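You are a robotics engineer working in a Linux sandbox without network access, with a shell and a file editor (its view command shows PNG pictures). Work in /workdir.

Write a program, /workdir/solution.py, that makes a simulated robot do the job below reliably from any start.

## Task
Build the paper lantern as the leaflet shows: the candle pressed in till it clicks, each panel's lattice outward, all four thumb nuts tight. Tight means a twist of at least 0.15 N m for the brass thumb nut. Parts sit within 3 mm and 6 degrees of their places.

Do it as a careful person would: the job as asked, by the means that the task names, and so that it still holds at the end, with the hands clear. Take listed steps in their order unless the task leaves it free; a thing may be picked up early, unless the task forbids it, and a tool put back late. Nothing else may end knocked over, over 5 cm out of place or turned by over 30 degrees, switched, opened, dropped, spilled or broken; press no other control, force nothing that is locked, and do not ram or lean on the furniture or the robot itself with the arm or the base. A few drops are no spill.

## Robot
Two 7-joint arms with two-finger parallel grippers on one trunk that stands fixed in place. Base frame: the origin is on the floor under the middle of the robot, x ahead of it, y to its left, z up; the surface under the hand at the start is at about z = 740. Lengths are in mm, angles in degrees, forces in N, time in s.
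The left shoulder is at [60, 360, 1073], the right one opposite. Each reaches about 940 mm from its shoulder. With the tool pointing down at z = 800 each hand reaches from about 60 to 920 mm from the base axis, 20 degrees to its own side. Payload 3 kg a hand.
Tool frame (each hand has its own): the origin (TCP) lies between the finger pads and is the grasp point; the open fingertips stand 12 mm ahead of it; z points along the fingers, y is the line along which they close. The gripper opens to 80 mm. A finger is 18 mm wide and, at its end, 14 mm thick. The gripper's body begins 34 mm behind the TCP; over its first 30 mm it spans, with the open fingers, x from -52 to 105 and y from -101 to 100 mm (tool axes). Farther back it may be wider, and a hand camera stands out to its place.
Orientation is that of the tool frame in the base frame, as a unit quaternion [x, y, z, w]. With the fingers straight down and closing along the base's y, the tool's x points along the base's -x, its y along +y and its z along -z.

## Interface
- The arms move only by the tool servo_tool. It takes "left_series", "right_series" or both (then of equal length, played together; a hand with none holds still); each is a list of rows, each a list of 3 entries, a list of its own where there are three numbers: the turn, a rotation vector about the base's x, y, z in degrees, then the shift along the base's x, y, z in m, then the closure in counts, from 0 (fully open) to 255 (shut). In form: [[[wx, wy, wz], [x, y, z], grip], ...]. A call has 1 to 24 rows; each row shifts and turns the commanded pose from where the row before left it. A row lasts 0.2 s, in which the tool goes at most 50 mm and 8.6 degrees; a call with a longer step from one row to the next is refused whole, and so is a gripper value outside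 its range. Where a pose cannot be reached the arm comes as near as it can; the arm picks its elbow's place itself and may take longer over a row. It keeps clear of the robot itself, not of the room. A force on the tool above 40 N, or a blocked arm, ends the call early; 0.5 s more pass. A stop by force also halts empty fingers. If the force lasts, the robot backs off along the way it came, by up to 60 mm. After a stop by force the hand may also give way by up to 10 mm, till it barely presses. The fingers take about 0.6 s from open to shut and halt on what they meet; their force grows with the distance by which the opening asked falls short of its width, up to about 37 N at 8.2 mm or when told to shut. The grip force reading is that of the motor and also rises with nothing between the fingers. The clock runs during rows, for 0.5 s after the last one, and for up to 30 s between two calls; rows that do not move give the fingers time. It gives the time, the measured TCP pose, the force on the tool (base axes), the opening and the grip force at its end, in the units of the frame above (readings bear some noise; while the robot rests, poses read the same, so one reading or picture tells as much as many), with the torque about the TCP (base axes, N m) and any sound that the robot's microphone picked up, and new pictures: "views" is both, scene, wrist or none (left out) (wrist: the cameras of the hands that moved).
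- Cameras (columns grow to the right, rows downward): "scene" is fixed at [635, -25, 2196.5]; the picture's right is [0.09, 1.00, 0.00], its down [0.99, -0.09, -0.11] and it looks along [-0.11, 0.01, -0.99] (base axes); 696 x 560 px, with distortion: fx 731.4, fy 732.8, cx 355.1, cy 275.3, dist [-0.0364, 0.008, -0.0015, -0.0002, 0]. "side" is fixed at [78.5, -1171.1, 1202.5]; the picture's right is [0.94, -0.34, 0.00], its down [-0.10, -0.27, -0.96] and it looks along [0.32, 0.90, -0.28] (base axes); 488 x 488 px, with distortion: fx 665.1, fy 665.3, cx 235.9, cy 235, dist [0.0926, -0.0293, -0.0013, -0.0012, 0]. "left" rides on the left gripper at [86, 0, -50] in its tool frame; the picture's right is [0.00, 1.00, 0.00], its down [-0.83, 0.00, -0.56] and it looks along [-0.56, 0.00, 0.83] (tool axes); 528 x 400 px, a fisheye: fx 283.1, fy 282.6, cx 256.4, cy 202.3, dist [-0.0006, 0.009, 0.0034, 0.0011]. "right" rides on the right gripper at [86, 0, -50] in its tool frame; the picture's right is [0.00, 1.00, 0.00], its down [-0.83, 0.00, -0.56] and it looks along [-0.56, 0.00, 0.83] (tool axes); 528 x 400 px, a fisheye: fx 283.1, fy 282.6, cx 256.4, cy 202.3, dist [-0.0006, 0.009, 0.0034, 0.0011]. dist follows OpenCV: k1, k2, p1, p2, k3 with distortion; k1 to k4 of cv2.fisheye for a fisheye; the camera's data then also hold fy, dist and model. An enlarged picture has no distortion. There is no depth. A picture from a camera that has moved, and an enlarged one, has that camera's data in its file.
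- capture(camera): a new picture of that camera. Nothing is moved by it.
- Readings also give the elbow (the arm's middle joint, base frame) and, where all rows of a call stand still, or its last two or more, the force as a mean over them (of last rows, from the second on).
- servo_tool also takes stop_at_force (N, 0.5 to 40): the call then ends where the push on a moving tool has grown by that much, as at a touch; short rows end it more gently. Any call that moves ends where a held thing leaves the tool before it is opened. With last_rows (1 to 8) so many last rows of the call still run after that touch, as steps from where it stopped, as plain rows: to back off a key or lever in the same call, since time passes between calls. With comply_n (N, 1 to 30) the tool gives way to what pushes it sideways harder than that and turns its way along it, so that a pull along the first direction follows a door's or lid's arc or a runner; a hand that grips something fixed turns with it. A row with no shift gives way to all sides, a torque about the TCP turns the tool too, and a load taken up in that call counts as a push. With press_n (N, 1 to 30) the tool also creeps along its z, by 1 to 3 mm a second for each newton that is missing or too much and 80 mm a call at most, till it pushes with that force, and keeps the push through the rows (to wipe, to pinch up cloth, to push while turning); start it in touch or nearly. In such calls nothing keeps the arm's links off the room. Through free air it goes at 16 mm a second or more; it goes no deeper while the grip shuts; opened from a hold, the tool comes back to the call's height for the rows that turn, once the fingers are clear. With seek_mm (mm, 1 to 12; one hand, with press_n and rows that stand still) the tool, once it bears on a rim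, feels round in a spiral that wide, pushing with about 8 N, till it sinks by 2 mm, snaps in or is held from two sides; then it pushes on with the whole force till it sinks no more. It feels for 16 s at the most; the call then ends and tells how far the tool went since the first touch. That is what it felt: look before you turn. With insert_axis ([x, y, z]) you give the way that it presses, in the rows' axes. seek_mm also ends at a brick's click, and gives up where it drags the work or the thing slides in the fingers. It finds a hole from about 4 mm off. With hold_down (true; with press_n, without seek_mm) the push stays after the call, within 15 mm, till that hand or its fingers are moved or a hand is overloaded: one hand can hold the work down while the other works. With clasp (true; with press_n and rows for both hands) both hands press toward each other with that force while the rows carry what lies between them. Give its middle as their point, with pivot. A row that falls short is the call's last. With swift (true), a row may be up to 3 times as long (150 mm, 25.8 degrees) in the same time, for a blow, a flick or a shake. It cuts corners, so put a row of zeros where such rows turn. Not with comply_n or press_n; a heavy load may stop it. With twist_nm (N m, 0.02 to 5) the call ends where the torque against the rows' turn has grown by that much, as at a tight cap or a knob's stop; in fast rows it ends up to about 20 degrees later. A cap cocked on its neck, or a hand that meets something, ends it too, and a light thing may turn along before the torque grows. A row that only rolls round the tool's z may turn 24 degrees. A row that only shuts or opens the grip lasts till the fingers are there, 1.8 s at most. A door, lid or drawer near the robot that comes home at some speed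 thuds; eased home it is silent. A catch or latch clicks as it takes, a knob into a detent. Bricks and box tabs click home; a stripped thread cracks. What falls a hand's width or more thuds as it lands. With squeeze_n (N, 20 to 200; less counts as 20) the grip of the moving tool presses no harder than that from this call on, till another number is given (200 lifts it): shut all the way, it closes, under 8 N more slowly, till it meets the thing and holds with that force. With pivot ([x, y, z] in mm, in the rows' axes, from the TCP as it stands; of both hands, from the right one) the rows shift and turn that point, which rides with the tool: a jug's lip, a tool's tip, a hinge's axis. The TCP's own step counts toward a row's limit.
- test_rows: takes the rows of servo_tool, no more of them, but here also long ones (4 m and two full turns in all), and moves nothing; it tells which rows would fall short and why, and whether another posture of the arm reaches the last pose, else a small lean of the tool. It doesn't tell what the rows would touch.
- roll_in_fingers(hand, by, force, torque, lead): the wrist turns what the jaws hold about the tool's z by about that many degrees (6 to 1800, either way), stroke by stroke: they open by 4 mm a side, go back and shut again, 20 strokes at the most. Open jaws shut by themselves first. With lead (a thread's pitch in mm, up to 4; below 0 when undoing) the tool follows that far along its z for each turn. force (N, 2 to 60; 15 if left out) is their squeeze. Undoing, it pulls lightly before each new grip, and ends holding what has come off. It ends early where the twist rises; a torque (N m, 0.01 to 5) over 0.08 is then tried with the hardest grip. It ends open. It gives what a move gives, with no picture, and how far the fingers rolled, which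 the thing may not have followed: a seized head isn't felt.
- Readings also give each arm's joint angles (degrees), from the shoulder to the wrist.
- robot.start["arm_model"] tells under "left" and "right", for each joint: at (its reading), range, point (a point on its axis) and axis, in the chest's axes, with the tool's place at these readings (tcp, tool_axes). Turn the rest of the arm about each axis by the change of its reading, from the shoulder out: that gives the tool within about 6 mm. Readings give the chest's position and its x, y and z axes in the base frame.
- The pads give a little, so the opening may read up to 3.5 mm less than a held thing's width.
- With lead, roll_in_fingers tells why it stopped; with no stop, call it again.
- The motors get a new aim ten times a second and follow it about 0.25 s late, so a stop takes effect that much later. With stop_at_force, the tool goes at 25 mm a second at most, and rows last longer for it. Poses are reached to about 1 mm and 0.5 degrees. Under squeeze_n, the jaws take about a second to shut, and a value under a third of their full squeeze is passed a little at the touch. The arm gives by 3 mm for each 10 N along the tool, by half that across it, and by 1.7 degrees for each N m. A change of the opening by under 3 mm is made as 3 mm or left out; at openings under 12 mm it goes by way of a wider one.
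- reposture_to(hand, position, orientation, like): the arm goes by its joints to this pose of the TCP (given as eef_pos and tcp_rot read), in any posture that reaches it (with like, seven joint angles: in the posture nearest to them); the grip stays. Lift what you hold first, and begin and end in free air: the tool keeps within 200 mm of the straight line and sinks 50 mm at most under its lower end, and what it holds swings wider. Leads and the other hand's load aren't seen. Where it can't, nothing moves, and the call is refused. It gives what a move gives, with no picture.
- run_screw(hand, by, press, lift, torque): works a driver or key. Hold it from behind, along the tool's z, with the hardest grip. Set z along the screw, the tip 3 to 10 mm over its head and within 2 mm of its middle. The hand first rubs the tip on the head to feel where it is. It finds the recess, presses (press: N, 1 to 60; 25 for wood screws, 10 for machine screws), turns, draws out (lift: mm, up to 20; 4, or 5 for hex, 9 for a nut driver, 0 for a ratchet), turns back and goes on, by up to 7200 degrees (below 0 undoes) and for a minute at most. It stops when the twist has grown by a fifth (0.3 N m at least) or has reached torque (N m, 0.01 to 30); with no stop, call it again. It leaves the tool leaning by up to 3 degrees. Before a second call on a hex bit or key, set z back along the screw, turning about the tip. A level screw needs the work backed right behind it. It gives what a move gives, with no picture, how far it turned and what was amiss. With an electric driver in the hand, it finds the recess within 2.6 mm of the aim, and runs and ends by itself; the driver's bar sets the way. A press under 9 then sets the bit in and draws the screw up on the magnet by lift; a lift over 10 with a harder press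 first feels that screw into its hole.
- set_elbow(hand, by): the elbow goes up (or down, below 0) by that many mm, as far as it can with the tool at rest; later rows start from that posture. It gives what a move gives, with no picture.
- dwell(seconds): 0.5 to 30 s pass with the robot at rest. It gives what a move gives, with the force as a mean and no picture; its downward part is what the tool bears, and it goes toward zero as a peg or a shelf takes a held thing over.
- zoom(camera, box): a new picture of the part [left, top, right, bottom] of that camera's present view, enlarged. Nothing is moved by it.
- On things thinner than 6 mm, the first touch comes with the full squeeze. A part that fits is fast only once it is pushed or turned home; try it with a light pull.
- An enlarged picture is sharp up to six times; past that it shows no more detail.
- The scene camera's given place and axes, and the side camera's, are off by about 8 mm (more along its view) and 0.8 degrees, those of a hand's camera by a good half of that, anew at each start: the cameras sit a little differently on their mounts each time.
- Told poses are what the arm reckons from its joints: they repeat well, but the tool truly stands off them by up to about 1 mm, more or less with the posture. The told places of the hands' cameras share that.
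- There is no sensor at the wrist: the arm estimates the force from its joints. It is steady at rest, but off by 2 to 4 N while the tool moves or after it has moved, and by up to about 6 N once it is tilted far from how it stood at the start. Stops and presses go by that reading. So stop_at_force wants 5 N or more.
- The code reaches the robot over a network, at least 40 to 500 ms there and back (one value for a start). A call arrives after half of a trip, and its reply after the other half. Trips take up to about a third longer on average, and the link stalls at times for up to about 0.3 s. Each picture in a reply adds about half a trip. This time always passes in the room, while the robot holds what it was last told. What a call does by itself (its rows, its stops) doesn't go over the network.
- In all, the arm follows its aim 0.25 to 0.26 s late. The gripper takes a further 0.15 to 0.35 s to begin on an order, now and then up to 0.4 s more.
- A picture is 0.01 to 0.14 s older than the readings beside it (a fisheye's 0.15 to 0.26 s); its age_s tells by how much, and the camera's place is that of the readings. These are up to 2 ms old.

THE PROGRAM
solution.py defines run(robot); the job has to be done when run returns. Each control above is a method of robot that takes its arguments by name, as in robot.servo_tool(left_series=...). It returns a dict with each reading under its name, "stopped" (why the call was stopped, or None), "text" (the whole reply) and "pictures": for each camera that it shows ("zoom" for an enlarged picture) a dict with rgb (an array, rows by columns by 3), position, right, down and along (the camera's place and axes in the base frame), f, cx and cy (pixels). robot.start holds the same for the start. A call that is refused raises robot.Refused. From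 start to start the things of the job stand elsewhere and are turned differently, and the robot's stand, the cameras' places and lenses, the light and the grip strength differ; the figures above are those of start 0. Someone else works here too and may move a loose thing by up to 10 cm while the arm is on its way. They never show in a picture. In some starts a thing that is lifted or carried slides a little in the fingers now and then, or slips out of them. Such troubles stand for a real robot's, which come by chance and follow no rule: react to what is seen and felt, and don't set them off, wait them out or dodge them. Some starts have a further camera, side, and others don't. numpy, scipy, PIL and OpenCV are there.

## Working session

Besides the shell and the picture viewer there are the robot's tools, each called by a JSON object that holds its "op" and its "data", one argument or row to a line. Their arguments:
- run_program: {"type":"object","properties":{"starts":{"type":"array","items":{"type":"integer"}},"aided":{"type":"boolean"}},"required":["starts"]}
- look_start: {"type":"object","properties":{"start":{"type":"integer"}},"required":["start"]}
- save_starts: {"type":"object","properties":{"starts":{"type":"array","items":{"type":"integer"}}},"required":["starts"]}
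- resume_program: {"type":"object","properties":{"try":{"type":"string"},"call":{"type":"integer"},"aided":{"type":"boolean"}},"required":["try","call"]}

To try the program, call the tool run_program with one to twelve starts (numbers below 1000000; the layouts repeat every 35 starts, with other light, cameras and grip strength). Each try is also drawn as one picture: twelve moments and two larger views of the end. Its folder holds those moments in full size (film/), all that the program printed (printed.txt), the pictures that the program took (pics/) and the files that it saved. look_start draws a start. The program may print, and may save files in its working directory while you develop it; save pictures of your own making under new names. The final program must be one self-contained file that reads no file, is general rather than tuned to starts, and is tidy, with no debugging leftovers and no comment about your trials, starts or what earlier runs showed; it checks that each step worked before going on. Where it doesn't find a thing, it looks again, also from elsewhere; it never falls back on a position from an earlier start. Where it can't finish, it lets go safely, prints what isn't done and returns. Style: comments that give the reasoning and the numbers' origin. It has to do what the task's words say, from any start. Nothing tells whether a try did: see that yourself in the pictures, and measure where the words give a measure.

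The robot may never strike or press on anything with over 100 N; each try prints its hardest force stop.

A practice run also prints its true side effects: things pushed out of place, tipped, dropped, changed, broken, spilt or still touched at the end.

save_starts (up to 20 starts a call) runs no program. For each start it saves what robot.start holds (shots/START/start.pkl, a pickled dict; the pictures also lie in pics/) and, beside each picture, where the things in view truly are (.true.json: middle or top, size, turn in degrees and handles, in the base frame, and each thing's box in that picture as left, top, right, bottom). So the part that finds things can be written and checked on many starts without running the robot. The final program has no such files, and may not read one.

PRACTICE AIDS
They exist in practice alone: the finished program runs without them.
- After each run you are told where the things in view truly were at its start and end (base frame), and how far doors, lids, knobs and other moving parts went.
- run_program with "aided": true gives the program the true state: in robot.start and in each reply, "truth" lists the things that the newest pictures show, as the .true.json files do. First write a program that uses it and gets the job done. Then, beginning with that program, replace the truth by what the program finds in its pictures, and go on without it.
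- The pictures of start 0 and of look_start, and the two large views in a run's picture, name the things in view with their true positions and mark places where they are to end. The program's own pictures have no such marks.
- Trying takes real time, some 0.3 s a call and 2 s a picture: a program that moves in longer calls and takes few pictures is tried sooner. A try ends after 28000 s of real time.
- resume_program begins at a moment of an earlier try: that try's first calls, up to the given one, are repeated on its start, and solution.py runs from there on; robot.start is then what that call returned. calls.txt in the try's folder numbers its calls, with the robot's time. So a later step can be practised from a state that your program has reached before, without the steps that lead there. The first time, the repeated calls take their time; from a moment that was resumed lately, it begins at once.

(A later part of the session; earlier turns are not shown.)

```bash
cd /workdir && sed -n 268,400p src/g_job.py
```

```text
    def views_of_load(self, arm, thing):
        views = [arm.zoom(np.r_[thing.corners(), thing.corners() - (0, 0, 18 * (thing.kind in SLIDERS))])]
        if thing.kind == "panel":   # its lower edge is seen end on
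            end = 54 * np.sign(apply(inverse(thing.pose), views[0].camera[:3, 3])[0])
            views.append(arm.zoom(apply(thing.pose, [(end, -6, -18), (end, 6, -18), (end, 0, 45), (1.25 * end, 0, 0)])))
        return views

    def gauge_load(self, arm, thing):
        """Gauges a part from where the hand is. A panel is tried both ways round as well."""
        views = self.views_of_load(arm, thing)
        if thing.kind != "panel":
            return self.gauge(views, arm, thing)
        share, place = self.gauge(views, arm, thing), thing.place
        if share < 0.92:
            thing.place = place @ pose(yaw=180)
            if self.gauge(views, arm, thing) > share + 0.12:
                self.origin.turn_round(180)
                raise Regrip("the panel's lattice is on its other face")
            thing.place = place
        return share

    def show_to_camera(self, arm, thing, seat):
        """Gauges a part against the bare table, where it shows well."""
        over, obstacles = raised(seat.pose @ inverse(thing.place), 190), self.obstacles(thing)
        if thing.kind == "panel":
            seen = apply(thing.place, [(x, y, z) for x in (-60, 60) for y in (-12, 12) for z in (0, 40, 80)])
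            seen = seen[seen[:, 0] > seen[:, 0].mean()]   # the camera's end of it
        else:
            over = tool(*over[:2, 3], CLEAR_HEIGHT + 60, tool_yaw(over), -20)
            seen = apply(inverse(arm.hand.pose), thing.corners())

        def merit(T):
            clear = arm.reaches(T) and min(room(arm, T, arm.opening, obstacles),
                                           load_room(thing, T @ thing.place, obstacles)) > 15
            return self.backdrop(T, seen, self.table, self.others(thing)) + 2 * clear - (distance(T, over) + distance(T, arm.aim)) / 4000

        self.go(arm, max((pose(x, y) @ over for x in range(-180, 181, 60) for y in range(-180, 181, 60)), key=merit))
        if not self.gauge_load(arm, thing):
            raise Setback(f"the {thing.kind} is not seen in the fingers")

    def square_up(self, arm, panel):
        """Seen edge on, a panel that has turned in the fingers looks much like one that has slid.
        It is stood on the table between loose fingers and taken anew. That leaves one unknown:
        where it is along its length."""
        grip, obstacles = self.grip, self.obstacles(panel)
        yaw = yaw_of(panel.pose) - arm.heading(panel.pose)
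        for spot, _ in islice(self.free_spots(arm, panel), 12):
            upright = spot @ pose(yaw=yaw + arm.heading(spot))
            landing, square = upright @ inverse(panel.place), upright @ grip.place
            if min(column_room(arm, T, grip.opening, obstacles) for T in (landing, square)) > 10:
                break
        else:
            return
        self.go(arm, raised(landing, 25))
        arm.sink_to(raised(landing, -12), 5)
        self.check_hold(arm)
        arm.open_to(grip.opening)
        arm.travel(line(arm.aim, square, 8))
        arm.open_to(0)
        self.take_hold(arm, panel, square)
        self.rise(arm, 25)
        self.check_hold(arm)
        fit(self.views_of_load(arm, panel), [(panel, (8, 0.7, 0.3, 0.4, 0.2, 0.1))], self.things, 12)

    def has_shifted(self, panel):
        """In the fingers, by more than its gauging errs."""
        planned, gauged = self.grip.place, inverse(panel.place)
        return abs(turn_between(planned, gauged)[1]) > 1.5 or abs(gauged[2, 3] - planned[2, 3]) > 2.5

    def lower(self, arm, thing, seat, nudge, again):
        """One go at setting the held part into its seat; tells whether it is in."""
        kind, heights = thing.kind, seat.heights(thing.kind)
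        if kind == "panel" or (again and (seat.pose @ inverse(thing.place) @ MOUNT)[2, 2] > -0.35):
            self.show_to_camera(arm, thing, seat)
        if kind == "panel" and self.has_shifted(thing):
            self.square_up(arm, thing)
            self.show_to_camera(arm, thing, seat)
        target = seat.pose @ inverse(thing.place)
        self.go(arm, raised(target, heights[0]))
        for height in heights:
            if height != heights[0] and arm.sink_to(raised(target, height), 6) > 3:
                break
            if seat.holder is not None:
                held, there = self.line_up(arm, thing, seat)
                if not (held and there):
                    arm.travel(line(arm.aim, raised(arm.aim, heights[0] - height), 8))
                    if not there:
                        self.find_again(arm, seat.holder)
                    elif kind != "panel" and not self.gauge_load(arm, thing):
                        raise Setback(f"the {kind} is not seen in the fingers")
                    return False
            target = self.aimed(seat) @ pose(*nudge) @ inverse(thing.place)
            arm.steer_to(raised(target, height), thing.place[:3, 3], 0.35 if seat.holder and height == heights[-1] else 1.2)
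        else:
            if self.push_home(arm, thing, seat, target) and arm.reply["stopped"] and self.holds(arm):
                return True
        self.check_hold(arm)
        blocked = "forearm" in (arm.reply["stopped"] or "")
        arm.travel(line(arm.aim, raised(arm.aim, target[2, 3] + heights[0] - arm.hand.pose[2, 3]), 8))
        if blocked:
            raise Regrip(f"the {arm.name} forearm has no room at the {kind}'s place")
        return False

    def push_home(self, arm, thing, seat, target):
        """Lowers a part that has been lined up till it bears; tells whether it is in its seat then."""
        kind = thing.kind
        beyond = 14 if kind == "panel" and not seat.in_lantern else 5   # one that was scooped up may sit deep in the fingers

        def left(force=6):
            return arm.sink_to(raised(target, -beyond), force, beyond + 9) - beyond

        gap = left()
        if not seat.in_lantern:
            return gap < 6
        if kind == "candle" and gap > NEARLY_HOME[kind] and not arm.clicked:
            gap = left(16)   # its chamfer guides it in; if it has only slid in the fingers, this may click it in
        elif 4 < gap < ENTERED.get(kind, 0):   # but it rubs
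            gap = left(10)
        if kind == "candle" and arm.clicked:
            return True
        if kind in ON_THE_RIM and ON_THE_RIM[kind][0] < gap < ON_THE_RIM[kind][1] and self.holds(arm):
            gap = self.feel_around(arm, thing, left)
        return gap < NEARLY_HOME[kind]

    def feel_around(self, arm, thing, left):
        """Tries a part all round, in steps so small that they do no harm if it has entered after all."""
        start, axes = arm.aim, pose(yaw=tool_yaw(arm.aim))[:3, :2]
        for step in ((-1.5, 0), (1.5, 0), (0, 1.5), (0, -1.5), (0, 0)):
            arm.travel([raised(arm.aim, 2.5), raised(pose(*axes @ step) @ start, 2.5)])
            gap = left(12 if thing.kind == "candle" else 6)
            if gap < ON_THE_RIM[thing.kind][0]:
                break
```

```bash
cd /workdir && cat x_stress.py && cat devlayer.py && cat x_resume.py && cat sv.py && cat t_smoke.py
```

```text
# full job with staged panel drops at random rows; stops after the frame unless the lantern was drawn off
_tr=Arm.travel; SG=dict(left=2,count=None)
def tr(s,path):
    b=ST['job']; th=b.load(s)
    if SG['count'] is None: SG['rng']=np.random.default_rng(int(abs(np.sum(b.robot.start['right_joint angles']))*100)+7); SG['count']=int(SG['rng'].integers(0,120))
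    if th is not None and th.kind=='panel' and SG['left'] and s.closure==255 and s.opening>2.5 and th not in SG.setdefault('done',[]):
        if SG['count']<len(path):
            _tr(s,path[:SG['count']+1]); SG['left']-=1; SG['count']=int(SG['rng'].integers(0,60)); SG['done'].append(th)
            print('drop',pp(th.pose)); log('DROP',pp(th.pose))
            s.closure=int(255*(1-(s.opening+8)/80)); s.follow([s.aim]*5); s.closure=255; s.follow([s.aim]*5)
            raise Setback('staged')
        SG['count']-=len(path)
    _tr(s,path)
Arm.travel=tr
_fo=Arm.follow
def fo(s,path,**k):
    r=_fo(s,path,**k)
    if k.get('stop_at_force')==25: log('follow',len(path),r,pp(s.hand.pose),'goal',pp(path[-1]),'F',s.reply[s.name+'_ft_force'],np.round(s.joints))
    return r
Arm.follow=fo
_fn=Lantern.fit_nut
def fn(s):
    if distance(s.base.pose,s.work_spot)<40 and not s.count('nut'): raise GiveUp('stress test over')
    return _fn(s)
Lantern.fit_nut=fn
import time,traceback,functools,pickle,warnings
warnings.simplefilter('ignore')
np.set_printoptions(precision=2,suppress=True,linewidth=250)
LOG=open('log.txt','w',buffering=1); ST=dict(calls=0,t=0,depth=0,n=0,job=None)
def log(*a): print(f"{ST['calls']:4d} {ST['t']:6.0f}"+'  '*ST['depth'],*a,file=LOG)
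def pp(T):
    e=Rotation.from_matrix(T[:3,:3]).as_euler('ZYX',degrees=True)
    return '(%.1f %.1f %.1f|%.1f %.1f %.1f)'%(*T[:3,3],*e)
def sh(x):
    if isinstance(x,Seat): return 'seat'+pp(x.pose)
    if isinstance(x,Thing): return x.kind+pp(x.pose)
    if isinstance(x,Arm): return x.name
    if isinstance(x,Grip): return f'grip{pp(x.place)}c{x.cost:.1f}'
    if isinstance(x,np.ndarray): return pp(x) if x.shape==(4,4) else (str(x) if x.size<17 else '')
    if isinstance(x,tuple): return ' '.join(sh(y) for y in x)
    if isinstance(x,(float,np.floating)): return f'{x:.2f}'
    if isinstance(x,(int,str,bool,np.bool_,np.integer)) or x is None: return str(x)
    return ''
def draw(view,things):
    im=np.clip(view.rgb,0,255).astype(np.uint8)[:,:,::-1].copy()
    for t in things:
        if not len(t.edge_points): continue
        T=t.pose; P=apply(T,t.edge_points); G=t.edge_tangents@T[:3,:3].T
        e=find_edges(view,P,G,things,0.8)
        if e is None: continue
        for (u,v),w in zip(view.project(P[e[0]]),e[4]): cv2.circle(im,(int(round(u)),int(round(v))),0 if view.lens.focal[0]<500 else 1,(255,255,0) if w>0 else (255,0,255),-1)
    return im
def traced(f,name,enter=False):
    @functools.wraps(f)
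    def g(*a,**k):
        if enter: log('>',name,*[sh(x) for x in a]); ST['depth']+=1
        try: r=f(*a,**k)
        except Setback as e:
            if not getattr(e,'told',0): log('!!',name,e); e.told=1
            raise
        finally:
            if enter: ST['depth']-=1
        if not enter or r is not None: log(name,*[sh(x) for x in a if not enter],'=>',sh(r))
        return r
    return g
for c,names in ((Bench,'survey view_fingertips calibrate find_again find_anywhere look_for identify'),(Fitter,'make_way rake square_up drag draw_off grasp put lower release move_aside tip_up look_over'),(Lantern,'straighten stand_post_up stand_panel_up scoop_up shove first_shove skim place_base fit_candle press_candle fit_post fit_panel fit_frame fit_nut tighten finish')):
    for n in names.split():
        if hasattr(c,n): setattr(c,n,traced(getattr(c,n),n,True))
for c,names in ((Fitter,'plan line_up gauge_load choose_work_spot feel_around'),(Arm,'sink_to reposture'),(Arm,'twist_in_steps'),(Lantern,'bears_twist')):
    for n in names.split(): setattr(c,n,traced(getattr(c,n),n))
for n in 'groove_turn wick_turn lattice_turn hunt'.split(): globals()[n]=traced(globals()[n],n)
_search=search
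def search(views,group,others,where):
    for r in _search(views,group,others,where): log('search',sh(group[0]),f'{r:.2f}'); yield r
_fit=fit
def fit(views,unknowns,things,span,parts=None):
    before=[u[0].pose for u in unknowns]; r=_fit(views,unknowns,things,span,parts)
    P=parts or [u[0] for u in unknowns]; tag=''
    if r[0]<.7 and r.max()<.9 or r[0]<.55 and P[0].kind!='panel' or ST.get('all'):
        tag=f"f{ST['calls']}_{ST['n']}"; ST['n']+=1; cv2.imwrite(tag+'.jpg',draw(views[-1],list({id(t):t for t in [*P,*things]}.values())))
    log('fit',len(views),' '.join(f'{p.kind}:{s:.2f}' for p,s in zip(P,r) if s>0 or p is P[0]),'|',' '.join(u[0].kind+pp(inverse(b)@u[0].pose) for u,b in list(zip(unknowns,before))[:4]),tag)
    return r
_steer=Arm.steer_to
def steer_to(s,target,point=(0,0,0),tolerance=0.35):
    c=ST['calls']; _steer(s,target,point,tolerance); log('steer',ST['calls']-c,'miss',apply(target,point)-apply(s.hand.pose,point),'lag',s.aim[:3,3]-s.hand.pose[:3,3],'q7',s.reply[s.name+'_joint angles'][6],round(s.wrist_turn(s.aim)),'stretch',round(s.stretch(s.aim)))
Arm.steer_to=steer_to
class Spy:
    def __init__(s,r): s._r=r; s.start=r.start; s.Refused=r.Refused
    def __getattr__(s,n):
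        f=getattr(s._r,n)
        def g(**k):
            r=f(**k); ST['calls']+=1; ST['t']=r.get('time_s',ST['t'])
            if n=='test_rows':
                if any('fall short' in key for key in r): log('test_rows',r['text'][:300].replace('\n',' '))
            elif n=='roll_in_fingers': h=k['hand']; log('roll',r['stopped'],r.get('fingers rolled'),r.get('strokes'),r[h+'_eef_pos'],'F',r[h+'_ft_force'],'T',r[h+'_ft_torque'],r.get('heard'))
            elif (r.get('stopped') and 'stop_at_force' not in k) or r.get('heard'): log('STOP',r.get('stopped'),'heard',r.get('heard'))
            elif r.get('stopped'): h='left' if 'left_series' in k else 'right'; log('touch',r['stopped'][:18],'' if 'changed by as much' in r['stopped'] else r['stopped'],'F',r[h+'_ft_force'],'T',r[h+'_ft_torque'],'o',r[h+'_opening'])
            if 0: h='left' if 'left_series' in k else 'right'; log('shut',r[h+'_opening'],r[h+'_finger_force'])
            return r
        return g
_init=Lantern.__init__
def init(s,r): _init(s,r); ST['job']=s
Lantern.__init__=init
_run=run
def run(robot):
    t=time.time()
    try: _run(Spy(robot))
    except Exception: log(traceback.format_exc()); print(traceback.format_exc()[-600:])
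    for th in ST['job'].things: log('end',sh(th))
    for a in ST["job"].arms: log("mount",pp(inverse(MOUNT)@a.mount.pose),"told",pp(inverse(MOUNT)@a.told_mount),"bias",a.bias)
    print(f"real {time.time()-t:.0f}s cpu {time.process_time():.0f}s sim {ST['t']:.0f}s calls {ST['calls']}")

_lf=Bench.look_for
def lf(s,thing):
    dump(s,f"state{ST['calls']}.pkl"); return _lf(s,thing)
Bench.look_for=lf
def dump(s,f):
    D=dict(things=[(t.kind,t.place,t.home,s.things.index(t.holder) if t.holder in s.things else (None if t.holder is None else [a.name for a in s.arms if a.hand is t.holder][0]),t in s.fitted) for t in s.things],aloft=[t.aloft for t in s.things],
      arms=[(a.mount.pose,a.balance,a.aim,a.closure,vars(a.lens)) for a in s.arms],clutter=s.clutter.astype(np.float32),heights=s.heights.astype(np.float32),table=s.table,field=s.field,work=s.work_spot,sorted=s.panels_sorted,
      grip=s.grip and (s.grip.place,s.grip.width),origin=s.origin and (s.origin.place,s.things.index(s.origin.holder) if s.origin.holder else None))
    pickle.dump(D,open(f,'wb'))
_attempt=Lantern.attempt
def attempt(s,step,done,tries):
    def st():
        if s.surveyed: dump(s,f"step{ST['calls']}.pkl"); log('joints',*[np.round(a.joints).astype(int) for a in s.arms])
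        step()
    return _attempt(s,st,done,tries)
Lantern.attempt=attempt
_open=Arm.open_to
def open_to(s,w,**k):
    _open(s,w,**k)
    if w==0: log('shut',s.opening,s.reply[s.name+'_finger_force'])
Arm.open_to=open_to
def load_state(f,robot):
    D=pickle.load(open(f,'rb')); b=Lantern(robot); T=[]
    for k,p,h,ho,fi in D['things']:
        t=Thing(k,p); t.home=h; T.append(t)
    for t,(k,p,h,ho,fi) in zip(T,D['things']):
        t.holder=None if ho is None else (T[ho] if isinstance(ho,int) else [a.hand for a in b.arms if a.name==ho][0])
        if fi: b.fitted.append(t)
    for t,al in zip(T,D.get('aloft',[])): t.aloft=al
    for t in T:
        if t.holder is None: t.home=t.place
    b.way_made=True; b.things=T; b.base=b.of_kind('base')[0]
    for a,(m,bal,aim,cl,lens) in zip(b.arms,D['arms']):
        a.mount.pose=m; a.balance=bal; a.closure=cl; a.lens=Lens.__new__(Lens); vars(a.lens).update(lens)
    b.clutter,b.table,b.field,b.work_spot,b.panels_sorted=D['clutter'].astype(float),D['table'],D['field'],D['work'],D['sorted']; b.calibrated=b.surveyed=True
    h=np.zeros(GRID.shape[:2]); np.maximum.at(h,cell_at(b.clutter),b.clutter[:,2]-740); b.raise_clutter(D['heights']>0 if 'heights' in D else ndimage.binary_opening(ndimage.maximum_filter(h,3)>0,np.ones((10,10))))
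    return b
def truth(robot,cam,name):
    T=robot.capture(camera=cam)['truth']
    if isinstance(T,dict): T=sum(T.values(),[])
    return [t for t in T if name in t['name']]
# offline survey replay helper
from tw import *
import tw,sys,os,re,time
np.set_printoptions(precision=2,suppress=True,linewidth=220)
def pp(T): return '(%.1f %.1f %.1f|%.2f %.2f %.2f)'%(*T[:3,3],*Rotation.from_matrix(T[:3,:3]).as_euler('xyz',degrees=True))
def replay(run,cls=None):
    i=int(run.split('start')[1]); fs=[f for f in sorted(glob.glob(f'runs/{run}/pics/*.png'),key=lambda f:int(f.split('/')[-1].split('_')[0])) if '/000_' not in f][:18]
    if run.startswith('027'): fs[4],fs[5]=fs[5],fs[4]; fs[10],fs[11]=fs[11],fs[10]
    class R: start=pickle.load(open(f'shots/{i%35}/start.pkl','rb'))
    b=(cls or Bench)(R); b.out=[]; b.go=lambda *a:None; b.find_again=lambda a,t: b.out.append('AGAIN '+t.kind)
    def nowhere(t): raise Setback('no '+t.kind)
    b.find_anywhere=nowhere
    if int(run[:3])<30: b.look_around=lambda: [b.arms[k//2].look() for k in range(4)]
    for a in b.arms:
        a.look=lambda a=a: a.view(loadpic(fs.pop(0))); a.zoom=lambda *x,a=a: a.view(loadpic(fs.pop(0))); a.open_to=lambda w,a=a: setattr(a,'opening',w+.1)
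    return b
def load_state(f,cls=None,robot=None):
    D=pickle.load(open(f,'rb'))
    class R: start=pickle.load(open('shots/0/start.pkl','rb'))
    b=(cls or Lantern)(robot or R); T=[]
    for k,p,h,ho,fi in D['things']:
        t=Thing(k,p); t.home=h; T.append(t)
    for t,(k,p,h,ho,fi) in zip(T,D['things']):
        t.holder=None if ho is None else (T[ho] if isinstance(ho,int) else [a.hand for a in b.arms if a.name==ho][0])
        if fi: b.fitted.append(t)
    for t,al in zip(T,D.get('aloft',[])): t.aloft=al
    for t in T:
        if t.holder is None: t.home=t.place
    b.way_made=True; b.things=T; b.base=b.of_kind('base')[0]
    for a,(m,bal,aim,cl,lens) in zip(b.arms,D['arms']):
        a.mount.pose=m; a.balance=bal; a.aim=aim; a.hand.pose=aim; a.closure=cl; a.opening=80*(1-cl/255); a.lens=Lens.__new__(Lens); vars(a.lens).update(lens)
    b.clutter,b.table,b.field,b.work_spot,b.panels_sorted=D['clutter'].astype(float),D['table'],D['field'],D['work'],D['sorted']; b.calibrated=b.surveyed=True
    h=np.zeros(GRID.shape[:2]); np.maximum.at(h,cell_at(b.clutter),b.clutter[:,2]-740); b.raise_clutter(D['heights']>0 if 'heights' in D else ndimage.binary_opening(ndimage.maximum_filter(h,3)>0,np.ones((10,10))))
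    return b
def pics_after(run,call):
    "picture files taken after this call, in order"
    C=[l.split() for l in open(f'runs/{run}/calls.txt')]; C=[int(c[0]) for c in C if c and c[-1] in('capture','zoom')]
    fs=[f for f in sorted(glob.glob(f'runs/{run}/pics/*.png'),key=lambda f:int(f.split('/')[-1].split('_')[0])) if '/000_' not in f]
    return [f for c,f in zip(C[::-1],fs[::-1]) if c>call][::-1]
# runs solution.py against a stub robot till the first picture is asked for; then exercises the staged drop
import runpy,pickle,os,numpy as np,tempfile
os.chdir(tempfile.mkdtemp())
class Stop(BaseException): pass
class R:
    start=pickle.load(open('/workdir/shots/0/start.pkl','rb')); n=0
    class Refused(Exception): pass
    def servo_tool(s,**k):
        R.n+=1
        if R.n==1: raise Stop
        return dict(R.start,stopped=None)
    capture=zoom=test_rows=reposture_to=servo_tool
g=runpy.run_path('/workdir/solution.py')
try: g['run'](R())
except Stop: print('reached the first call')
if 'SG' in g:
    b=g['ST']['job']; a=b.arms[0]; p=g['Thing']('panel',np.eye(4),a.hand); b.things.append(p); a.closure=255
    for k in range(200):
        try: a.travel([a.aim]*3)
        except g['Setback'] as e: print('raised',e,k); break
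```

```bash
cd /workdir && grep -n -A60 "look_for nut" runs/079_start173/log.txt | head -120; python3 -c "
from PIL import Image
a=[Image.open('runs/079_start173/'+f) for f in ('f708_114.jpg','f708_117.jpg')]
m=Image.new('RGB',(sum(i.width for i in a),max(i.height for i in a)));x=0
for i in a: m.paste(i,(x,0));x+=i.width
m.save('m.png')"
```

```text
(no output)
```

```bash
cd /workdir && cat src/a_geometry.py | sed -n 60,230p; sed -n 1,110p src/e_plan.py
```

```text
def distance(a, b):
    """Between two poses, as seen from above."""
    return np.linalg.norm(a[:2, 3] - b[:2, 3])


def unit(vectors):
    return vectors / np.maximum(np.linalg.norm(vectors, axis=-1, keepdims=True), 1e-9)


def tool(x, y, z, yaw=0.0, lean=0.0):
    """The tool pointing down. At yaw 0 its camera is on the robot's side; a positive lean points
    the fingers away from the camera's side, which lowers the camera."""
    return pose(x, y, z, yaw) @ pose(pitch=180 - lean)


def tool_yaw(T):
    return np.degrees(np.arctan2(-T[0, 1], T[1, 1]))


# ---------------------------------------------------------------------------------------------
# The parts, as measured in enlarged pictures
# ---------------------------------------------------------------------------------------------

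TABLE = 740.0
GREEN, DARK, WOOD, PALE, BRASS, WHITE, BLACK, HAND = range(8)


class Solid:
    """An upright convex prism of one material."""

    def __init__(self, material, outline, bottom, top, spacing=2.5):
        self.material = material
        outline = np.asarray(outline, float)
        count = len(outline)
        low = np.c_[outline, np.full(count, bottom)]
        high = np.c_[outline, np.full(count, top)]
        sides = np.roll(low, -1, axis=0) - low
        self.corners = np.r_[low, high]
        self.normals = np.r_[unit(np.cross(sides, [0, 0, 1])), [[0, 0, -1], [0, 0, 1]]]
        self.offsets = np.r_[(self.normals[:count] * low).sum(1), -bottom, top]
        edges = zip(np.r_[low, high, low], np.r_[low + sides, high + sides, high])
        points, tangents = [], []
        for a, b in edges:
            length = np.linalg.norm(b - a)
            samples = int(np.clip(length / spacing, 4 if count == 4 else 1, 30))
            if length > 0.9:
                points.append(a + np.outer((np.arange(samples) + 0.5) / samples, b - a))
                tangents.append(np.tile((b - a) / length, (samples, 1)))
        self.edge_points = np.concatenate(points) if points else np.empty((0, 3))
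        self.edge_tangents = np.concatenate(tangents) if points else np.empty((0, 3))
        # What the hand has to keep off: the edges, and rings across the top.
        rim = self.edge_points[self.edge_points[:, 2] == top][::4]
        self.surface = np.concatenate([self.edge_points[::2], self.corners]
                                      + [rim + share * (high.mean(0) - rim) for share in (0.25, 0.5, 0.75)])


def box(material, x, y, z):
    """Each of x, y, z is a range, or a width around zero."""
    (x0, x1), (y0, y1), (z0, z1) = [(-r / 2, r / 2) if np.isscalar(r) else sorted(r) for r in (x, y, z)]
    return Solid(material, [(x0, y0), (x1, y0), (x1, y1), (x0, y1)], z0, z1)


def drum(material, diameter, z, x=0.0, y=0.0, spacing=2.5):
    count = int(np.clip(diameter * 1.5, 10, 32))
    angles = np.arange(count) * 2 * np.pi / count
    radius = diameter / (1 + np.cos(np.pi / count))
    return Solid(material, np.c_[x + radius * np.cos(angles), y + radius * np.sin(angles)], *z, spacing)


PITCH = 60.0          # the posts stand this far from the lantern's middle, both ways
BASE_TOP = 30.0
CUP_RIM = 41.0
CANDLE_LENGTH = 55.0
POST_LENGTH = 130.0   # from the shoulder to the top of the wood
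TENON = 18.0
STUD_TOP = 152.0      # over the post's shoulder
PANEL_HEIGHT = 129.0
FRAME_THICKNESS = 14.0
NUT_HEIGHT = 17.0
CORNERS = [(-1, -1), (1, -1), (1, 1), (-1, 1)]
POST_HOLES = [pose(30 * i, 30 * j, 28) for i, j in CORNERS]   # in their stands
PANEL_SLOTS = [pose(0, y, 8) for y in (-60, -20, 20, 60)]
SOCKETS = [pose(PITCH * i, PITCH * j, BASE_TOP, np.degrees(np.arctan2(-j, -i)) - 45) for i, j in CORNERS]   # grooves inward

# A part's origin is the middle of the face that it stands on; a post's is at its shoulder.
# A post's grooves face its +x and +y, a panel's lattice its -y, a candle's wick its +z.
SHAPES = {
    "base": [box(DARK, 150, 150, (0, BASE_TOP)), drum(BRASS, 44.5, (BASE_TOP, CUP_RIM))]
    + [box(BLACK, (53.5 * i, 66.5 * i), (53.5 * j, 66.5 * j), (29.9, 30.01)) for i, j in CORNERS],
    "candle": [drum(WHITE, 36, (2, CANDLE_LENGTH - 2)), drum(WHITE, 33, (0, CANDLE_LENGTH))],
    "post": [box(WOOD, 20, 20, (0, POST_LENGTH)), box(WOOD, 12, 12, (3 - TENON, 0)),
             drum(BRASS, 6, (POST_LENGTH, STUD_TOP - 1.5)), drum(BRASS, 3.6, (POST_LENGTH, STUD_TOP))],
    "stud": [drum(BRASS, 6, (POST_LENGTH, STUD_TOP - 1.5), spacing=0.7)],
    "panel": [box(DARK, 109, (-2.25, 1.25), (0, PANEL_HEIGHT)), box(WHITE, 109, (1.25, 2.25), (0, PANEL_HEIGHT))],
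    "frame": [box(DARK, 150, (49 * i, 75 * i), (0, FRAME_THICKNESS)) for i in (-1, 1)]
    + [box(DARK, (49 * i, 75 * i), 98, (0, FRAME_THICKNESS)) for i in (-1, 1)]
    + [drum(BLACK, 8, (13.9, 14.01), PITCH * i, PITCH * j) for i, j in CORNERS],
    "nut": [drum(BRASS, 24.2, (5, NUT_HEIGHT - 1.5)), drum(BRASS, 22, (4, NUT_HEIGHT)), drum(BRASS, 16, (0, 4)),
            drum(BLACK, 6.5, (-0.01, 0.1), spacing=0.7)],
    "post stand": [box(PALE, 110, 110, (0, 28))],
    "panel stand": [box(PALE, 135, 160, (0, 26))],
}


class Thing:
    """A part at a pose. One that sits in another (its holder) moves with that one; its home is
    the middle of its play there."""

    def __init__(self, kind, place, holder=None, solids=None):
        self.kind, self.place, self.home, self.holder = kind, place, place, holder
        self.aloft = False   # it has come to rest on or against something
        self.seats = []      # where it is looked for first, should it be missed
        self.solids = SHAPES[kind] if solids is None else solids
        self.edge_points = np.concatenate([np.empty((0, 3))] + [solid.edge_points for solid in self.solids])
        self.edge_tangents = np.concatenate([np.empty((0, 3))] + [solid.edge_tangents for solid in self.solids])

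    @property
    def pose(self):
        return self.place if self.holder is None else self.holder.pose @ self.place

    @pose.setter
    def pose(self, T):
        self.place = T if self.holder is None else inverse(self.holder.pose) @ T

    def hand_to(self, holder):
        T = self.pose
        self.holder = holder
        self.pose = T

    def settle(self):
        """Onto the table, or home in its holder, so that the errors of many fits don't add up."""
        if self.holder:
            self.place = self.home
        elif not self.aloft:
            self.place = raised(self.place, TABLE - self.corners()[:, 2].min())

    def sit(self, seat):
        self.holder, self.place, self.home, self.aloft = seat.holder, seat.place, seat.place, False

    def turn_round(self, yaw):
        self.place, self.home = self.place @ pose(yaw=yaw), self.home @ pose(yaw=yaw)

    def sits_in(self, other):
        return self.holder is not None and (self.holder is other or self.holder.sits_in(other))

    def middle(self):
        corners = self.corners()
        return (corners.min(0) + corners.max(0)) / 2

    def corners(self):
        return apply(self.pose, np.concatenate([solid.corners for solid in self.solids]))


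def cast(origin, directions, things):
    """The material that each ray meets first (the table if nothing else), and how far off."""
    reach = np.full(len(directions), np.inf)
    material = np.full(len(directions), GREEN)
    for thing in things:
        back = inverse(thing.pose)
        start, rays = apply(back, origin), directions @ back[:3, :3].T
        for solid in thing.solids:
            middle = solid.corners.mean(0) - start
            radius = np.linalg.norm(solid.corners - start - middle, axis=1).max()
            near = np.flatnonzero(middle @ middle - (rays @ middle) ** 2 < radius ** 2)
            slope = rays[near] @ solid.normals.T
            steps = (solid.offsets - solid.normals @ start) / np.where(np.abs(slope) < 1e-9, 1e-9, slope)
            enter = np.where(slope < 0, steps, -np.inf).max(1)
            leave = np.where(slope >= 0, steps, np.inf).min(1)
            hit = (enter < leave) & (enter > 0) & (enter < reach[near])
            reach[near[hit]], material[near[hit]] = enter[hit], solid.material
    return material, reach
# ---------------------------------------------------------------------------------------------
# Choosing grips and ways
# ---------------------------------------------------------------------------------------------

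CLEAR_HEIGHT = 948.0   # the lantern with a nut standing on a stud reaches up to 939
SLIDERS = ("post", "panel", "candle")   # these can slide some 15 mm in the fingers and still be held


def hand_boxes(opening):
    """The hand as boxes in the tool frame (x, |y| and z, each from and to), as measured in
    pictures. All but the fingers carry a margin of 4 mm."""
    inner = opening / 2
    return np.array([
        [-9.5, 9.5, inner, inner + 15, -5, 10.5], [-6, 6, inner, inner + 15, 10, 12],   # fingertips
        [-11, 11, inner, inner + 19, -10, -5], [-12, 12, inner, inner + 28, -34, -10],  # fingers
        [-21, 21, 0, 105, -110, -33], [-30, 30, 0, 105, -110, -43],                     # body
        [70, 99, 0, 17, -110, -47], [28, 113, 0, 17, -110, -67],                        # camera
        [-57, -28, 0, 34, -110, -41],                                                   # plug
        [-68, 68, 0, 68, -270, -106]])                                                  # wrist


def box_gaps(points, boxes):
    """From the nearest of these points to the nearest of these boxes; 0 inside."""
    outside = np.maximum(boxes[:, None, 0::2] - points, points - boxes[:, None, 1::2]).clip(0)
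    return np.sqrt(np.einsum("bpk,bpk->bp", outside, outside).min(initial=1e6))


def room(arm, T, opening, obstacles):
    """How far the hand and the forearm keep off the obstacles at this pose; 0 if they touch them
    or the table."""
    boxes = hand_boxes(opening)
    extremes = np.stack([boxes[:, 0:2], boxes[:, [3, 3]] * [-1, 1], boxes[:, 4:6]], 1) * T[2, :3, None]
    lowest = T[2, 3] + extremes.min(2).sum(1).min()
    if lowest < TABLE + 1:
        return 0.0
    obstacles = obstacles[obstacles[:, 2] > lowest - 25]
    wrist, toward_elbow = arm.forearm(T)
    along = np.clip((obstacles - wrist) @ toward_elbow, 0, FOREARM)
    forearm = np.linalg.norm(obstacles - wrist - np.outer(along, toward_elbow), axis=1).min(initial=1e3) - 75
    fork = cdist(arm.fork(T), obstacles[obstacles[:, 2] > wrist[2] - 150]).min(initial=1e3) - arm.fork_radius
    local = apply(inverse(T), obstacles[np.linalg.norm(obstacles - T[:3, 3], axis=1) < 300])
    local[:, 1] = np.abs(local[:, 1])
    return max(0.0, min(forearm, fork, box_gaps(local, boxes)))


def column_room(arm, T, opening, obstacles, straight=25):
    """The least room on the way up from this pose, whose first part has to be straight."""
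    if not (arm.reaches(T) and arm.reaches(raised(T, straight))):
        return 0.0
    least = np.inf
    for height in (0, 15, 35, 60, 90, 130, 180):
        least = min(least, room(arm, arm.pulled_in(raised(T, height)), opening, obstacles))
        if least == 0:
            break
    return least


def load_room(load, T, obstacles):
    """How far the box around a thing keeps off the obstacles when the thing is at this pose."""
    corners = np.concatenate([solid.corners for solid in load.solids])
    near = obstacles[np.linalg.norm(obstacles - T[:3, 3], axis=1) < 200]
    return box_gaps(apply(inverse(T), near), np.c_[corners.min(0), corners.max(0)].reshape(1, 6))


def route(arm, start, goal, opening, obstacles, load=None, grip=None):
    """A clear way up, across and down, or None. load: what is held, with the tool at grip in its frame."""
    hang, floors = 35.0, [CLEAR_HEIGHT]
    slack = 2.4 if load is not None and load.kind in SLIDERS else 1
    if load is not None:
        corners = apply(inverse(load.pose @ grip), load.corners())
        hang = max(12.0, *(T[2, 3] - apply(T, corners)[:, 2].min() for T in (start, goal)))
        floors = [TABLE + 45, TABLE + 110, CLEAR_HEIGHT]   # what is carried low cannot fall far
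    inward = -arm.outward(between(start, goal, 0.5))
    aside = unit(goal[:2, 3] - start[:2, 3])[::-1] * [1, -1]
    for floor in floors:
        up, over = (raised(T, max(floor + hang - T[2, 3], 0)) for T in (start, goal))
        rising, sinking = (line(a, b) if a[2, 3] != b[2, 3] else [] for a, b in ((start, up), (over, goal)))
        margin = 0 if floor == CLEAR_HEIGHT else 12
        for bulge in (0 * inward, 70 * inward, 60 * aside, -60 * aside, 150 * inward):
            middle = arm.across(up, over, bulge)
            way = [arm.pulled_in(T) for T in rising + middle + sinking]
            margins = [0] * len(rising) + [margin] * len(middle) + [0] * len(sinking)
            if all(room(arm, T, opening, obstacles) > least
                   and (load is None or load_room(load, T @ inverse(grip), obstacles) > 2 + least * slack)
                   for T, least in zip(way, margins)):
                return way
    return None


class Grip:
    """A tool pose in a part's frame, the part's width there, and what speaks against this grip.
    The hand may come down that far aside, wide open; the jaws then draw the part to their middle."""

    def __init__(self, place, width, cost, aside=0.0):
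        self.place, self.start, self.width, self.cost = place, place @ pose(y=aside), width, cost
        self.opening = 80.0 if aside else width + 14 if width > 5 else 12.5   # the panels stand close together


def grips(width, places, yaws, leans, frame=np.eye(4), cost=0.0):
    """Leaning, and gripping off the first place, are for where nothing else reaches."""
    return [Grip(frame @ tool(*place, yaw, lean), width,
                 cost + abs(lean) / 8 + np.linalg.norm(np.subtract(place, places[0])) / 25)
            for place in places for yaw in yaws for lean in leans]


def with_off_centre(choices):
    """For a part so near to something tall that the hand has no room right over it."""
    return choices + [Grip(grip.place, grip.width, grip.cost + 5, side * (35 - grip.width / 2))
                      for grip in choices for side in (-1, 1)]
```

View /workdir/m.png

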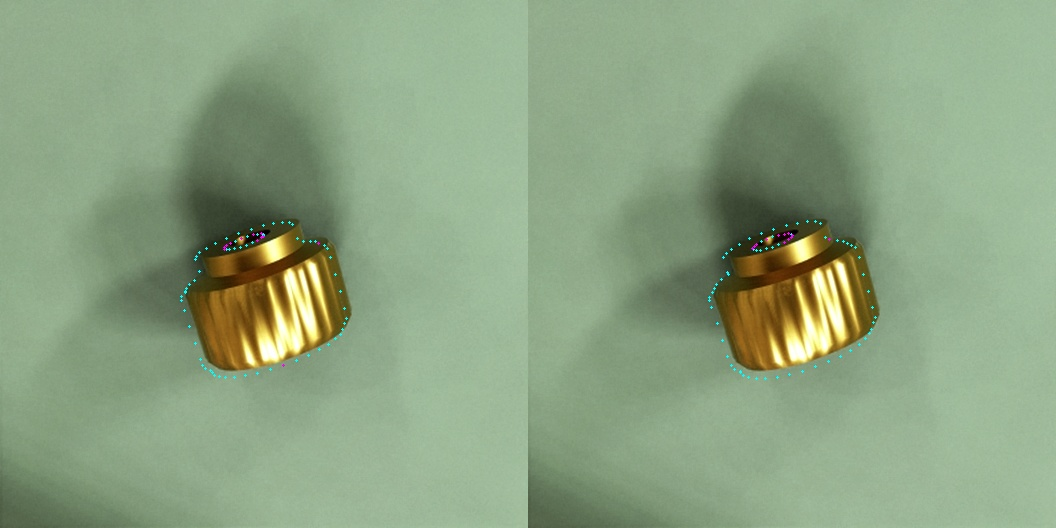

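```bash
cd /workdir && grep -n "look_for" runs/079_start173/log.txt; awk '$1>=696' runs/079_start173/log.txt | cut -c1-200 | head -70; tail -25 runs/079_start173/printed.txt | cut -c1-250; sed -n 110,150p src/e_plan.py
```

```text
402: 282    539 > look_for  panel(700.0 123.0 0.0|0.0 0.0 0.0)
435: 300    582 look_for => True
534: 403    762 > look_for  panel(571.8 -24.4 0.0|0.0 0.0 0.0)
588: 421    815 look_for => True
613: 435    859 > look_for  panel(573.7 -57.4 0.0|0.0 0.0 0.0)
635: 447    888 look_for => True
648: 457    926 > look_for  panel(414.1 -39.2 0.0|0.0 0.0 0.0)
669: 470    960 look_for => True
888: 696   1594 > look_for  nut(685.0 -494.7 0.0|0.0 0.0 0.0)
1043: 780   1817 look_for => False
 696   1594 > look_for  nut(685.0 -494.7 0.0|0.0 0.0 0.0)
 702   1603   fit 3 post stand:0.77 | post stand(7.5 -0.6 -0.6|-0.1 0.0 0.0) 
 702   1603   hunt   nut(750.6 -383.6 742.4|12.9 -15.5 -3.2) (0.0 0.0 0.0|0.0 0.0 0.0)  True => 1.93
 702   1603   hunt   nut(747.6 -383.2 758.1|44.5 -5.7 179.3) (0.0 0.0 0.0|0.0 0.0 180.0)  True => 1.92
 702   1603   hunt   nut(756.0 -389.6 752.4|11.7 88.5 -131.4) (0.0 0.0 0.0|0.0 90.0 0.0)  True => 1.97
 702   1603   > identify  nut(756.0 -389.6 752.4|11.7 88.5 -131.4)
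 708   1617     hunt   nut(745.7 -382.4 740.0|-174.6 0.0 0.0) (0.0 0.0 0.0|0.0 0.0 0.0)  False => 2.34
 708   1617     fit 3 nut:0.47 | nut(0.4 -2.3 0.3|-2.1 0.0 0.0) f708_112
 708   1617     hunt   nut(745.9 -382.3 757.0|-42.8 0.0 180.0) (0.0 0.0 0.0|0.0 0.0 180.0)  False => 2.13
 708   1617     fit 3 nut:0.28 | nut(-1.1 -1.4 -0.2|2.7 0.0 0.0) f708_113
 708   1617     hunt   nut(755.1 -385.4 752.1|152.5 90.0 0.0) (0.0 0.0 0.0|0.0 90.0 0.0)  False => 2.59
 708   1617     fit 3 nut:0.65 | nut(0.7 1.3 0.3|-0.0 0.0 7.2) f708_114
 708   1617     hunt   nut(746.3 -382.2 741.1|-169.9 2.1 -1.5) (0.0 0.0 0.0|0.0 0.0 0.0)  True => 2.36
 708   1617     fit 3 nut:0.45 | nut(-0.8 -2.6 -0.9|-0.3 6.2 -3.1) f708_115
 708   1617     hunt   nut(744.0 -381.2 762.4|113.0 13.1 167.4) (0.0 0.0 0.0|0.0 0.0 180.0)  True => 2.31
 708   1617     fit 3 nut:0.41 | nut(1.4 -1.4 -0.0|-5.0 4.7 -4.2) f708_116
 708   1617     hunt   nut(752.8 -387.2 753.6|-149.7 78.6 65.4) (0.0 0.0 0.0|0.0 90.0 0.0)  True => 2.63
 708   1617     fit 3 nut:0.69 | nut(1.2 -1.6 -0.9|-1.8 6.9 0.6) f708_117
 708   1617   identify => False
 708   1617   hunt   nut(641.2 -697.1 881.9|167.3 9.1 -4.9) (0.0 0.0 0.0|0.0 0.0 0.0)  True => 0.38
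 708   1617   hunt   nut(639.3 -710.0 889.5|-145.5 9.9 -175.1) (0.0 0.0 0.0|0.0 0.0 180.0)  True => 0.44
 708   1617   hunt   nut(626.9 -702.9 879.8|-39.0 59.8 -4.3) (0.0 0.0 0.0|0.0 90.0 0.0)  True => 0.37
 708   1617   > identify  nut(639.3 -710.0 889.5|-145.5 9.9 -175.1)
 715   1636     hunt   nut(618.8 -699.1 740.0|157.8 0.0 0.0) (0.0 0.0 0.0|0.0 0.0 0.0)  False => -0.91
 715   1636     fit 3 nut:0.00 | nut(0.0 0.0 0.0|-0.0 0.0 0.0) f715_118
 715   1636     hunt   nut(618.1 -699.3 757.0|152.2 0.0 180.0) (0.0 0.0 0.0|0.0 0.0 180.0)  False => -0.91
 715   1636     fit 3 nut:0.00 | nut(0.0 0.0 -0.0|-0.0 0.0 0.0) f715_119
 715   1636     hunt   nut(622.4 -691.5 752.1|-125.5 90.0 0.0) (0.0 0.0 0.0|0.0 90.0 0.0)  False => -0.90
 715   1636     fit 3 nut:0.00 | nut(0.0 0.0 0.0|0.0 0.0 0.0) f715_120
 715   1636     hunt   nut(667.3 -705.3 940.9|-63.0 -8.2 -2.3) (0.0 0.0 0.0|0.0 0.0 0.0)  True => -0.20
 715   1636     fit 3 nut:0.00 | nut(0.0 0.0 0.0|0.0 0.0 -0.0) f715_121
 715   1636     hunt   nut(667.8 -701.7 962.4|47.4 6.0 177.3) (0.0 0.0 0.0|0.0 0.0 180.0)  True => -0.21
 715   1636     fit 3 nut:0.00 | nut(0.0 0.0 0.0|0.0 0.0 0.0) f715_122
 715   1636     hunt   nut(669.6 -694.4 952.8|28.2 84.0 134.7) (0.0 0.0 0.0|0.0 90.0 0.0)  True => -0.20
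 715   1636     fit 3 nut:0.00 | nut(-0.0 0.0 0.0|0.0 0.0 -0.0) f715_123
 715   1636   identify => False
 715   1636   hunt   nut(617.3 -697.3 884.5|-39.0 30.2 12.6) (0.0 0.0 0.0|0.0 0.0 0.0)  True => 0.31
 715   1636   hunt   nut(617.8 -704.0 894.8|-44.3 5.4 -167.2) (0.0 0.0 0.0|0.0 0.0 180.0)  True => 0.37
 715   1636   hunt   nut(756.7 -691.1 922.4|-62.8 74.9 7.6) (0.0 0.0 0.0|0.0 90.0 0.0)  True => 0.17
 715   1636   > identify  nut(617.8 -704.0 894.8|-44.3 5.4 -167.2)
 721   1653     hunt   nut(597.5 -688.2 740.0|-150.1 0.0 0.0) (0.0 0.0 0.0|0.0 0.0 0.0)  False => -0.86
 721   1653     fit 3 nut:0.00 | nut(0.0 0.0 0.0|0.0 0.0 0.0) f721_124
 721   1653     hunt   nut(597.7 -688.4 757.0|121.2 0.0 180.0) (0.0 0.0 0.0|0.0 0.0 180.0)  False => -0.84
 721   1653     fit 3 nut:0.00 | nut(0.0 -0.0 0.0|0.0 0.0 0.0) f721_125
 721   1653     hunt   nut(589.2 -690.0 752.1|3.4 90.0 0.0) (0.0 0.0 0.0|0.0 90.0 0.0)  False => -0.84
 721   1653     fit 3 nut:0.00 | nut(0.0 0.0 0.0|-0.0 0.0 0.0) f721_126
 721   1653     hunt   nut(642.1 -692.1 949.7|158.9 -0.3 5.2) (0.0 0.0 0.0|0.0 0.0 0.0)  True => -0.21
 721   1653     fit 3 nut:0.00 | nut(-0.0 0.0 0.0|-0.0 0.0 0.0) f721_127
 721   1653     hunt   nut(642.6 -695.0 972.8|159.3 -1.9 -176.6) (0.0 0.0 0.0|0.0 0.0 180.0)  True => -0.22
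 721   1653     fit 3 nut:0.00 | nut(0.0 0.0 0.0|-0.0 0.0 0.0) f721_128
 721   1653     hunt   nut(650.6 -689.5 956.2|-9.4 83.8 -179.9) (0.0 0.0 0.0|0.0 90.0 0.0)  True => -0.20
 721   1653     fit 3 nut:0.00 | nut(0.0 0.0 0.0|0.0 0.0 0.0) f721_129
 721   1653   identify => False
 729   1668   hunt   nut(608.9 -251.7 740.8|-51.0 0.4 -0.3) (0.0 0.0 0.0|0.0 0.0 0.0)  True => 1.11
 729   1668   hunt   nut(610.7 -251.0 758.3|-56.5 4.9 179.8) (0.0 0.0 0.0|0.0 0.0 180.0)  True => 1.03
 729   1668   hunt   nut(605.3 -243.6 753.5|171.2 79.8 -121.8) (0.0 0.0 0.0|0.0 90.0 0.0)  True => 0.73
 729   1668   > identify  nut(608.9 -251.7 740.8|-51.0 0.4 -0.3)
 735   1682     hunt   nut(606.8 -250.4 740.0|-27.9 0.0 0.0) (0.0 0.0 0.0|0.0 0.0 0.0)  False => 0.80
 735   1682     fit 3 nut:0.92 | nut(-1.8 -1.6 -1.2|6.2 0.0 0.0) 
 735   1682     hunt   nut(607.6 -251.3 757.0|121.4 0.0 180.0) (0.0 0.0 0.0|0.0 0.0 180.0)  False => 0.75
 735   1682     fit 3 nut:0.33 | nut(2.0 -2.2 -0.7|2.3 0.0 0.0) f735_130
 735   1682     hunt   nut(603.2 -239.6 752.1|-74.1 90.0 0.0) (0.0 0.0 0.0|0.0 90.0 0.0)  False => 0.67
 735   1682     fit 3 nut:0.71 | nut(0.3 -3.0 1.3|0.0 0.0 -4.3) 
 735   1682     hunt   nut(607.3 -251.6 741.3|-28.0 -6.1 -3.4) (0.0 0.0 0.0|0.0 0.0 0.0)  True => 0.82
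 735   1682     fit 3 nut:0.90 | nut(-3.0 -1.4 -3.2|6.4 5.5 -1.6) 
 735   1682     hunt   nut(606.3 -250.2 762.4|136.8 1.9 179.6) (0.0 0.0 0.0|0.0 0.0 180.0)  True => 0.75
 735   1682     fit 3 nut:0.32 | nut(1.4 -1.7 3.4|4.0 -0.1 0.8) f735_131
 735   1682     hunt   nut(608.4 -239.9 752.9|-36.4 86.8 64.1) (0.0 0.0 0.0|0.0 90.0 0.0)  True => 0.65
 735   1682     fit 3 nut:0.74 | nut(5.2 -2.1 1.5|-1.7 -11.3 -1.5) 
 735   1682   identify => False
drop (698.2 122.2 801.5|-65.8 -0.0 -1.7)
Setback: the panel has slipped from the fingers
drop (571.8 -24.6 959.9|130.1 0.1 0.3)
Setback: the panel has slipped from the fingers
Setback: the panel's lattice is on its other face
Setback: the nut has slipped from the fingers
Giving up: the nut that has fallen is not to be seen
Not done, left to fit: 2 of 4 thumb nuts
real 2555s cpu 318s sim 1824s calls 781


def both_ways(*angles):
    return [0] + [sign * angle for angle in angles for sign in (-1, 1)]


ALL_ROUND = range(0, 360, 15)
LYING = pose(z=18, pitch=90) @ pose(z=-CANDLE_LENGTH / 2)   # the candle on its side, seen from the table
# The fingertips stand 12 mm ahead of the TCP: these heights keep them 3 mm off what lies below.
GRIPS = {
    "base": [grip for lean in both_ways(10, 20)   # by the cup, which is so low that all its height is needed
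             for grip in grips(44, [(0, 0, BASE_TOP + 13 + abs(lean) / 8)], ALL_ROUND, [lean])],
    "post": grips(20, [(0, 0, POST_LENGTH - 8)], (0, 90, 180, 270), both_ways(8, 16, 24, 32, 40)),
    # A deep grip is the safer one. The camera has to look past the panel's end, to see its lower corner.
    "panel": [grip for depth, cost in ((15, 0), (9, 1.5), (4.5, 4)) for grip in
              grips(4.5, [(x, 0, PANEL_HEIGHT - depth) for x in both_ways(15, 30)], (0, 180), both_ways(8, 16, 24, 32), cost=cost)
              if abs((grip.place @ MOUNT)[0, 3]) > 70],
    "frame": [grip for side in (0, 90, 180, 270) for grip in
              grips(26, [(x, 62, 15.5) for x in both_ways(20)], (0, 180), both_ways(10, 20), pose(yaw=side))],
    "nut": grips(23, [(0, 0, 15), (0, 0, 18.5)], ALL_ROUND, [0]),   # upright, to be turned about the tool's axis
    # Taken at a slant while it lies, the candle comes upright at the opposite slant.
    "candle": [Grip(tool(-1, 0, 35, 0, lean), 36, abs(lean - 45) / 8) for lean in (45, 40, 50)]
    + grips(36, [(0, 0, 42)], range(0, 360, 30), both_ways(20), cost=2),   # if it has landed on its foot
}
# For merely moving a part to a better place. Beside the posts the hand may have room only along
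# the candle; it is then taken by its ends, above the wick.
ANY_GRIPS = {
    "nut": grips(23, [(0, 0, 16)], ALL_ROUND, both_ways(10, 20, 30))
    + [Grip(pose(yaw=yaw) @ tool(-7 * np.sign(lean), 0, 17, 0, lean), 23, abs(lean) / 8 + 1)   # with the very tips
       for yaw in ALL_ROUND for lean in (30, -30, -36, -42)],
    "candle": [Grip(inverse(LYING) @ pose(x, 0, 18, roll=roll) @ tool(0, 0, 0, yaw, lean) @ pose(z=-1 - abs(roll) / 6),
                    36, abs(lean) / 8 + abs(x) / 8 + abs(roll) / 5)
               for x in both_ways(17) for roll in both_ways(12, 24) for yaw in (0, 180) for lean in both_ways(15, 30, 42)]
    + [Grip(inverse(LYING) @ pose(z=18) @ tool(0, 0, 0, yaw, lean) @ pose(z=-15.5), CANDLE_LENGTH, 3 + abs(lean) / 8)
       for yaw in (90, 270) for lean in both_ways(15, 30, 42)],
    "frame": GRIPS["frame"],
    "post": [grip for side in (0, 90, 180, 270) for grip in
             grips(20, [(z, 0, 6) for z in (65, 35, 95, 5, 120)], (0, 180), both_ways(15, 30), pose(yaw=side, pitch=-90))],
}
# A fallen post is taken at a slant, like the candle, and by the side that is up.
UPRIGHTING = [Grip(pose(yaw=side) @ tool(-lean / 7, 0, POST_LENGTH - 18, 0, lean), 20, lean / 20)
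```

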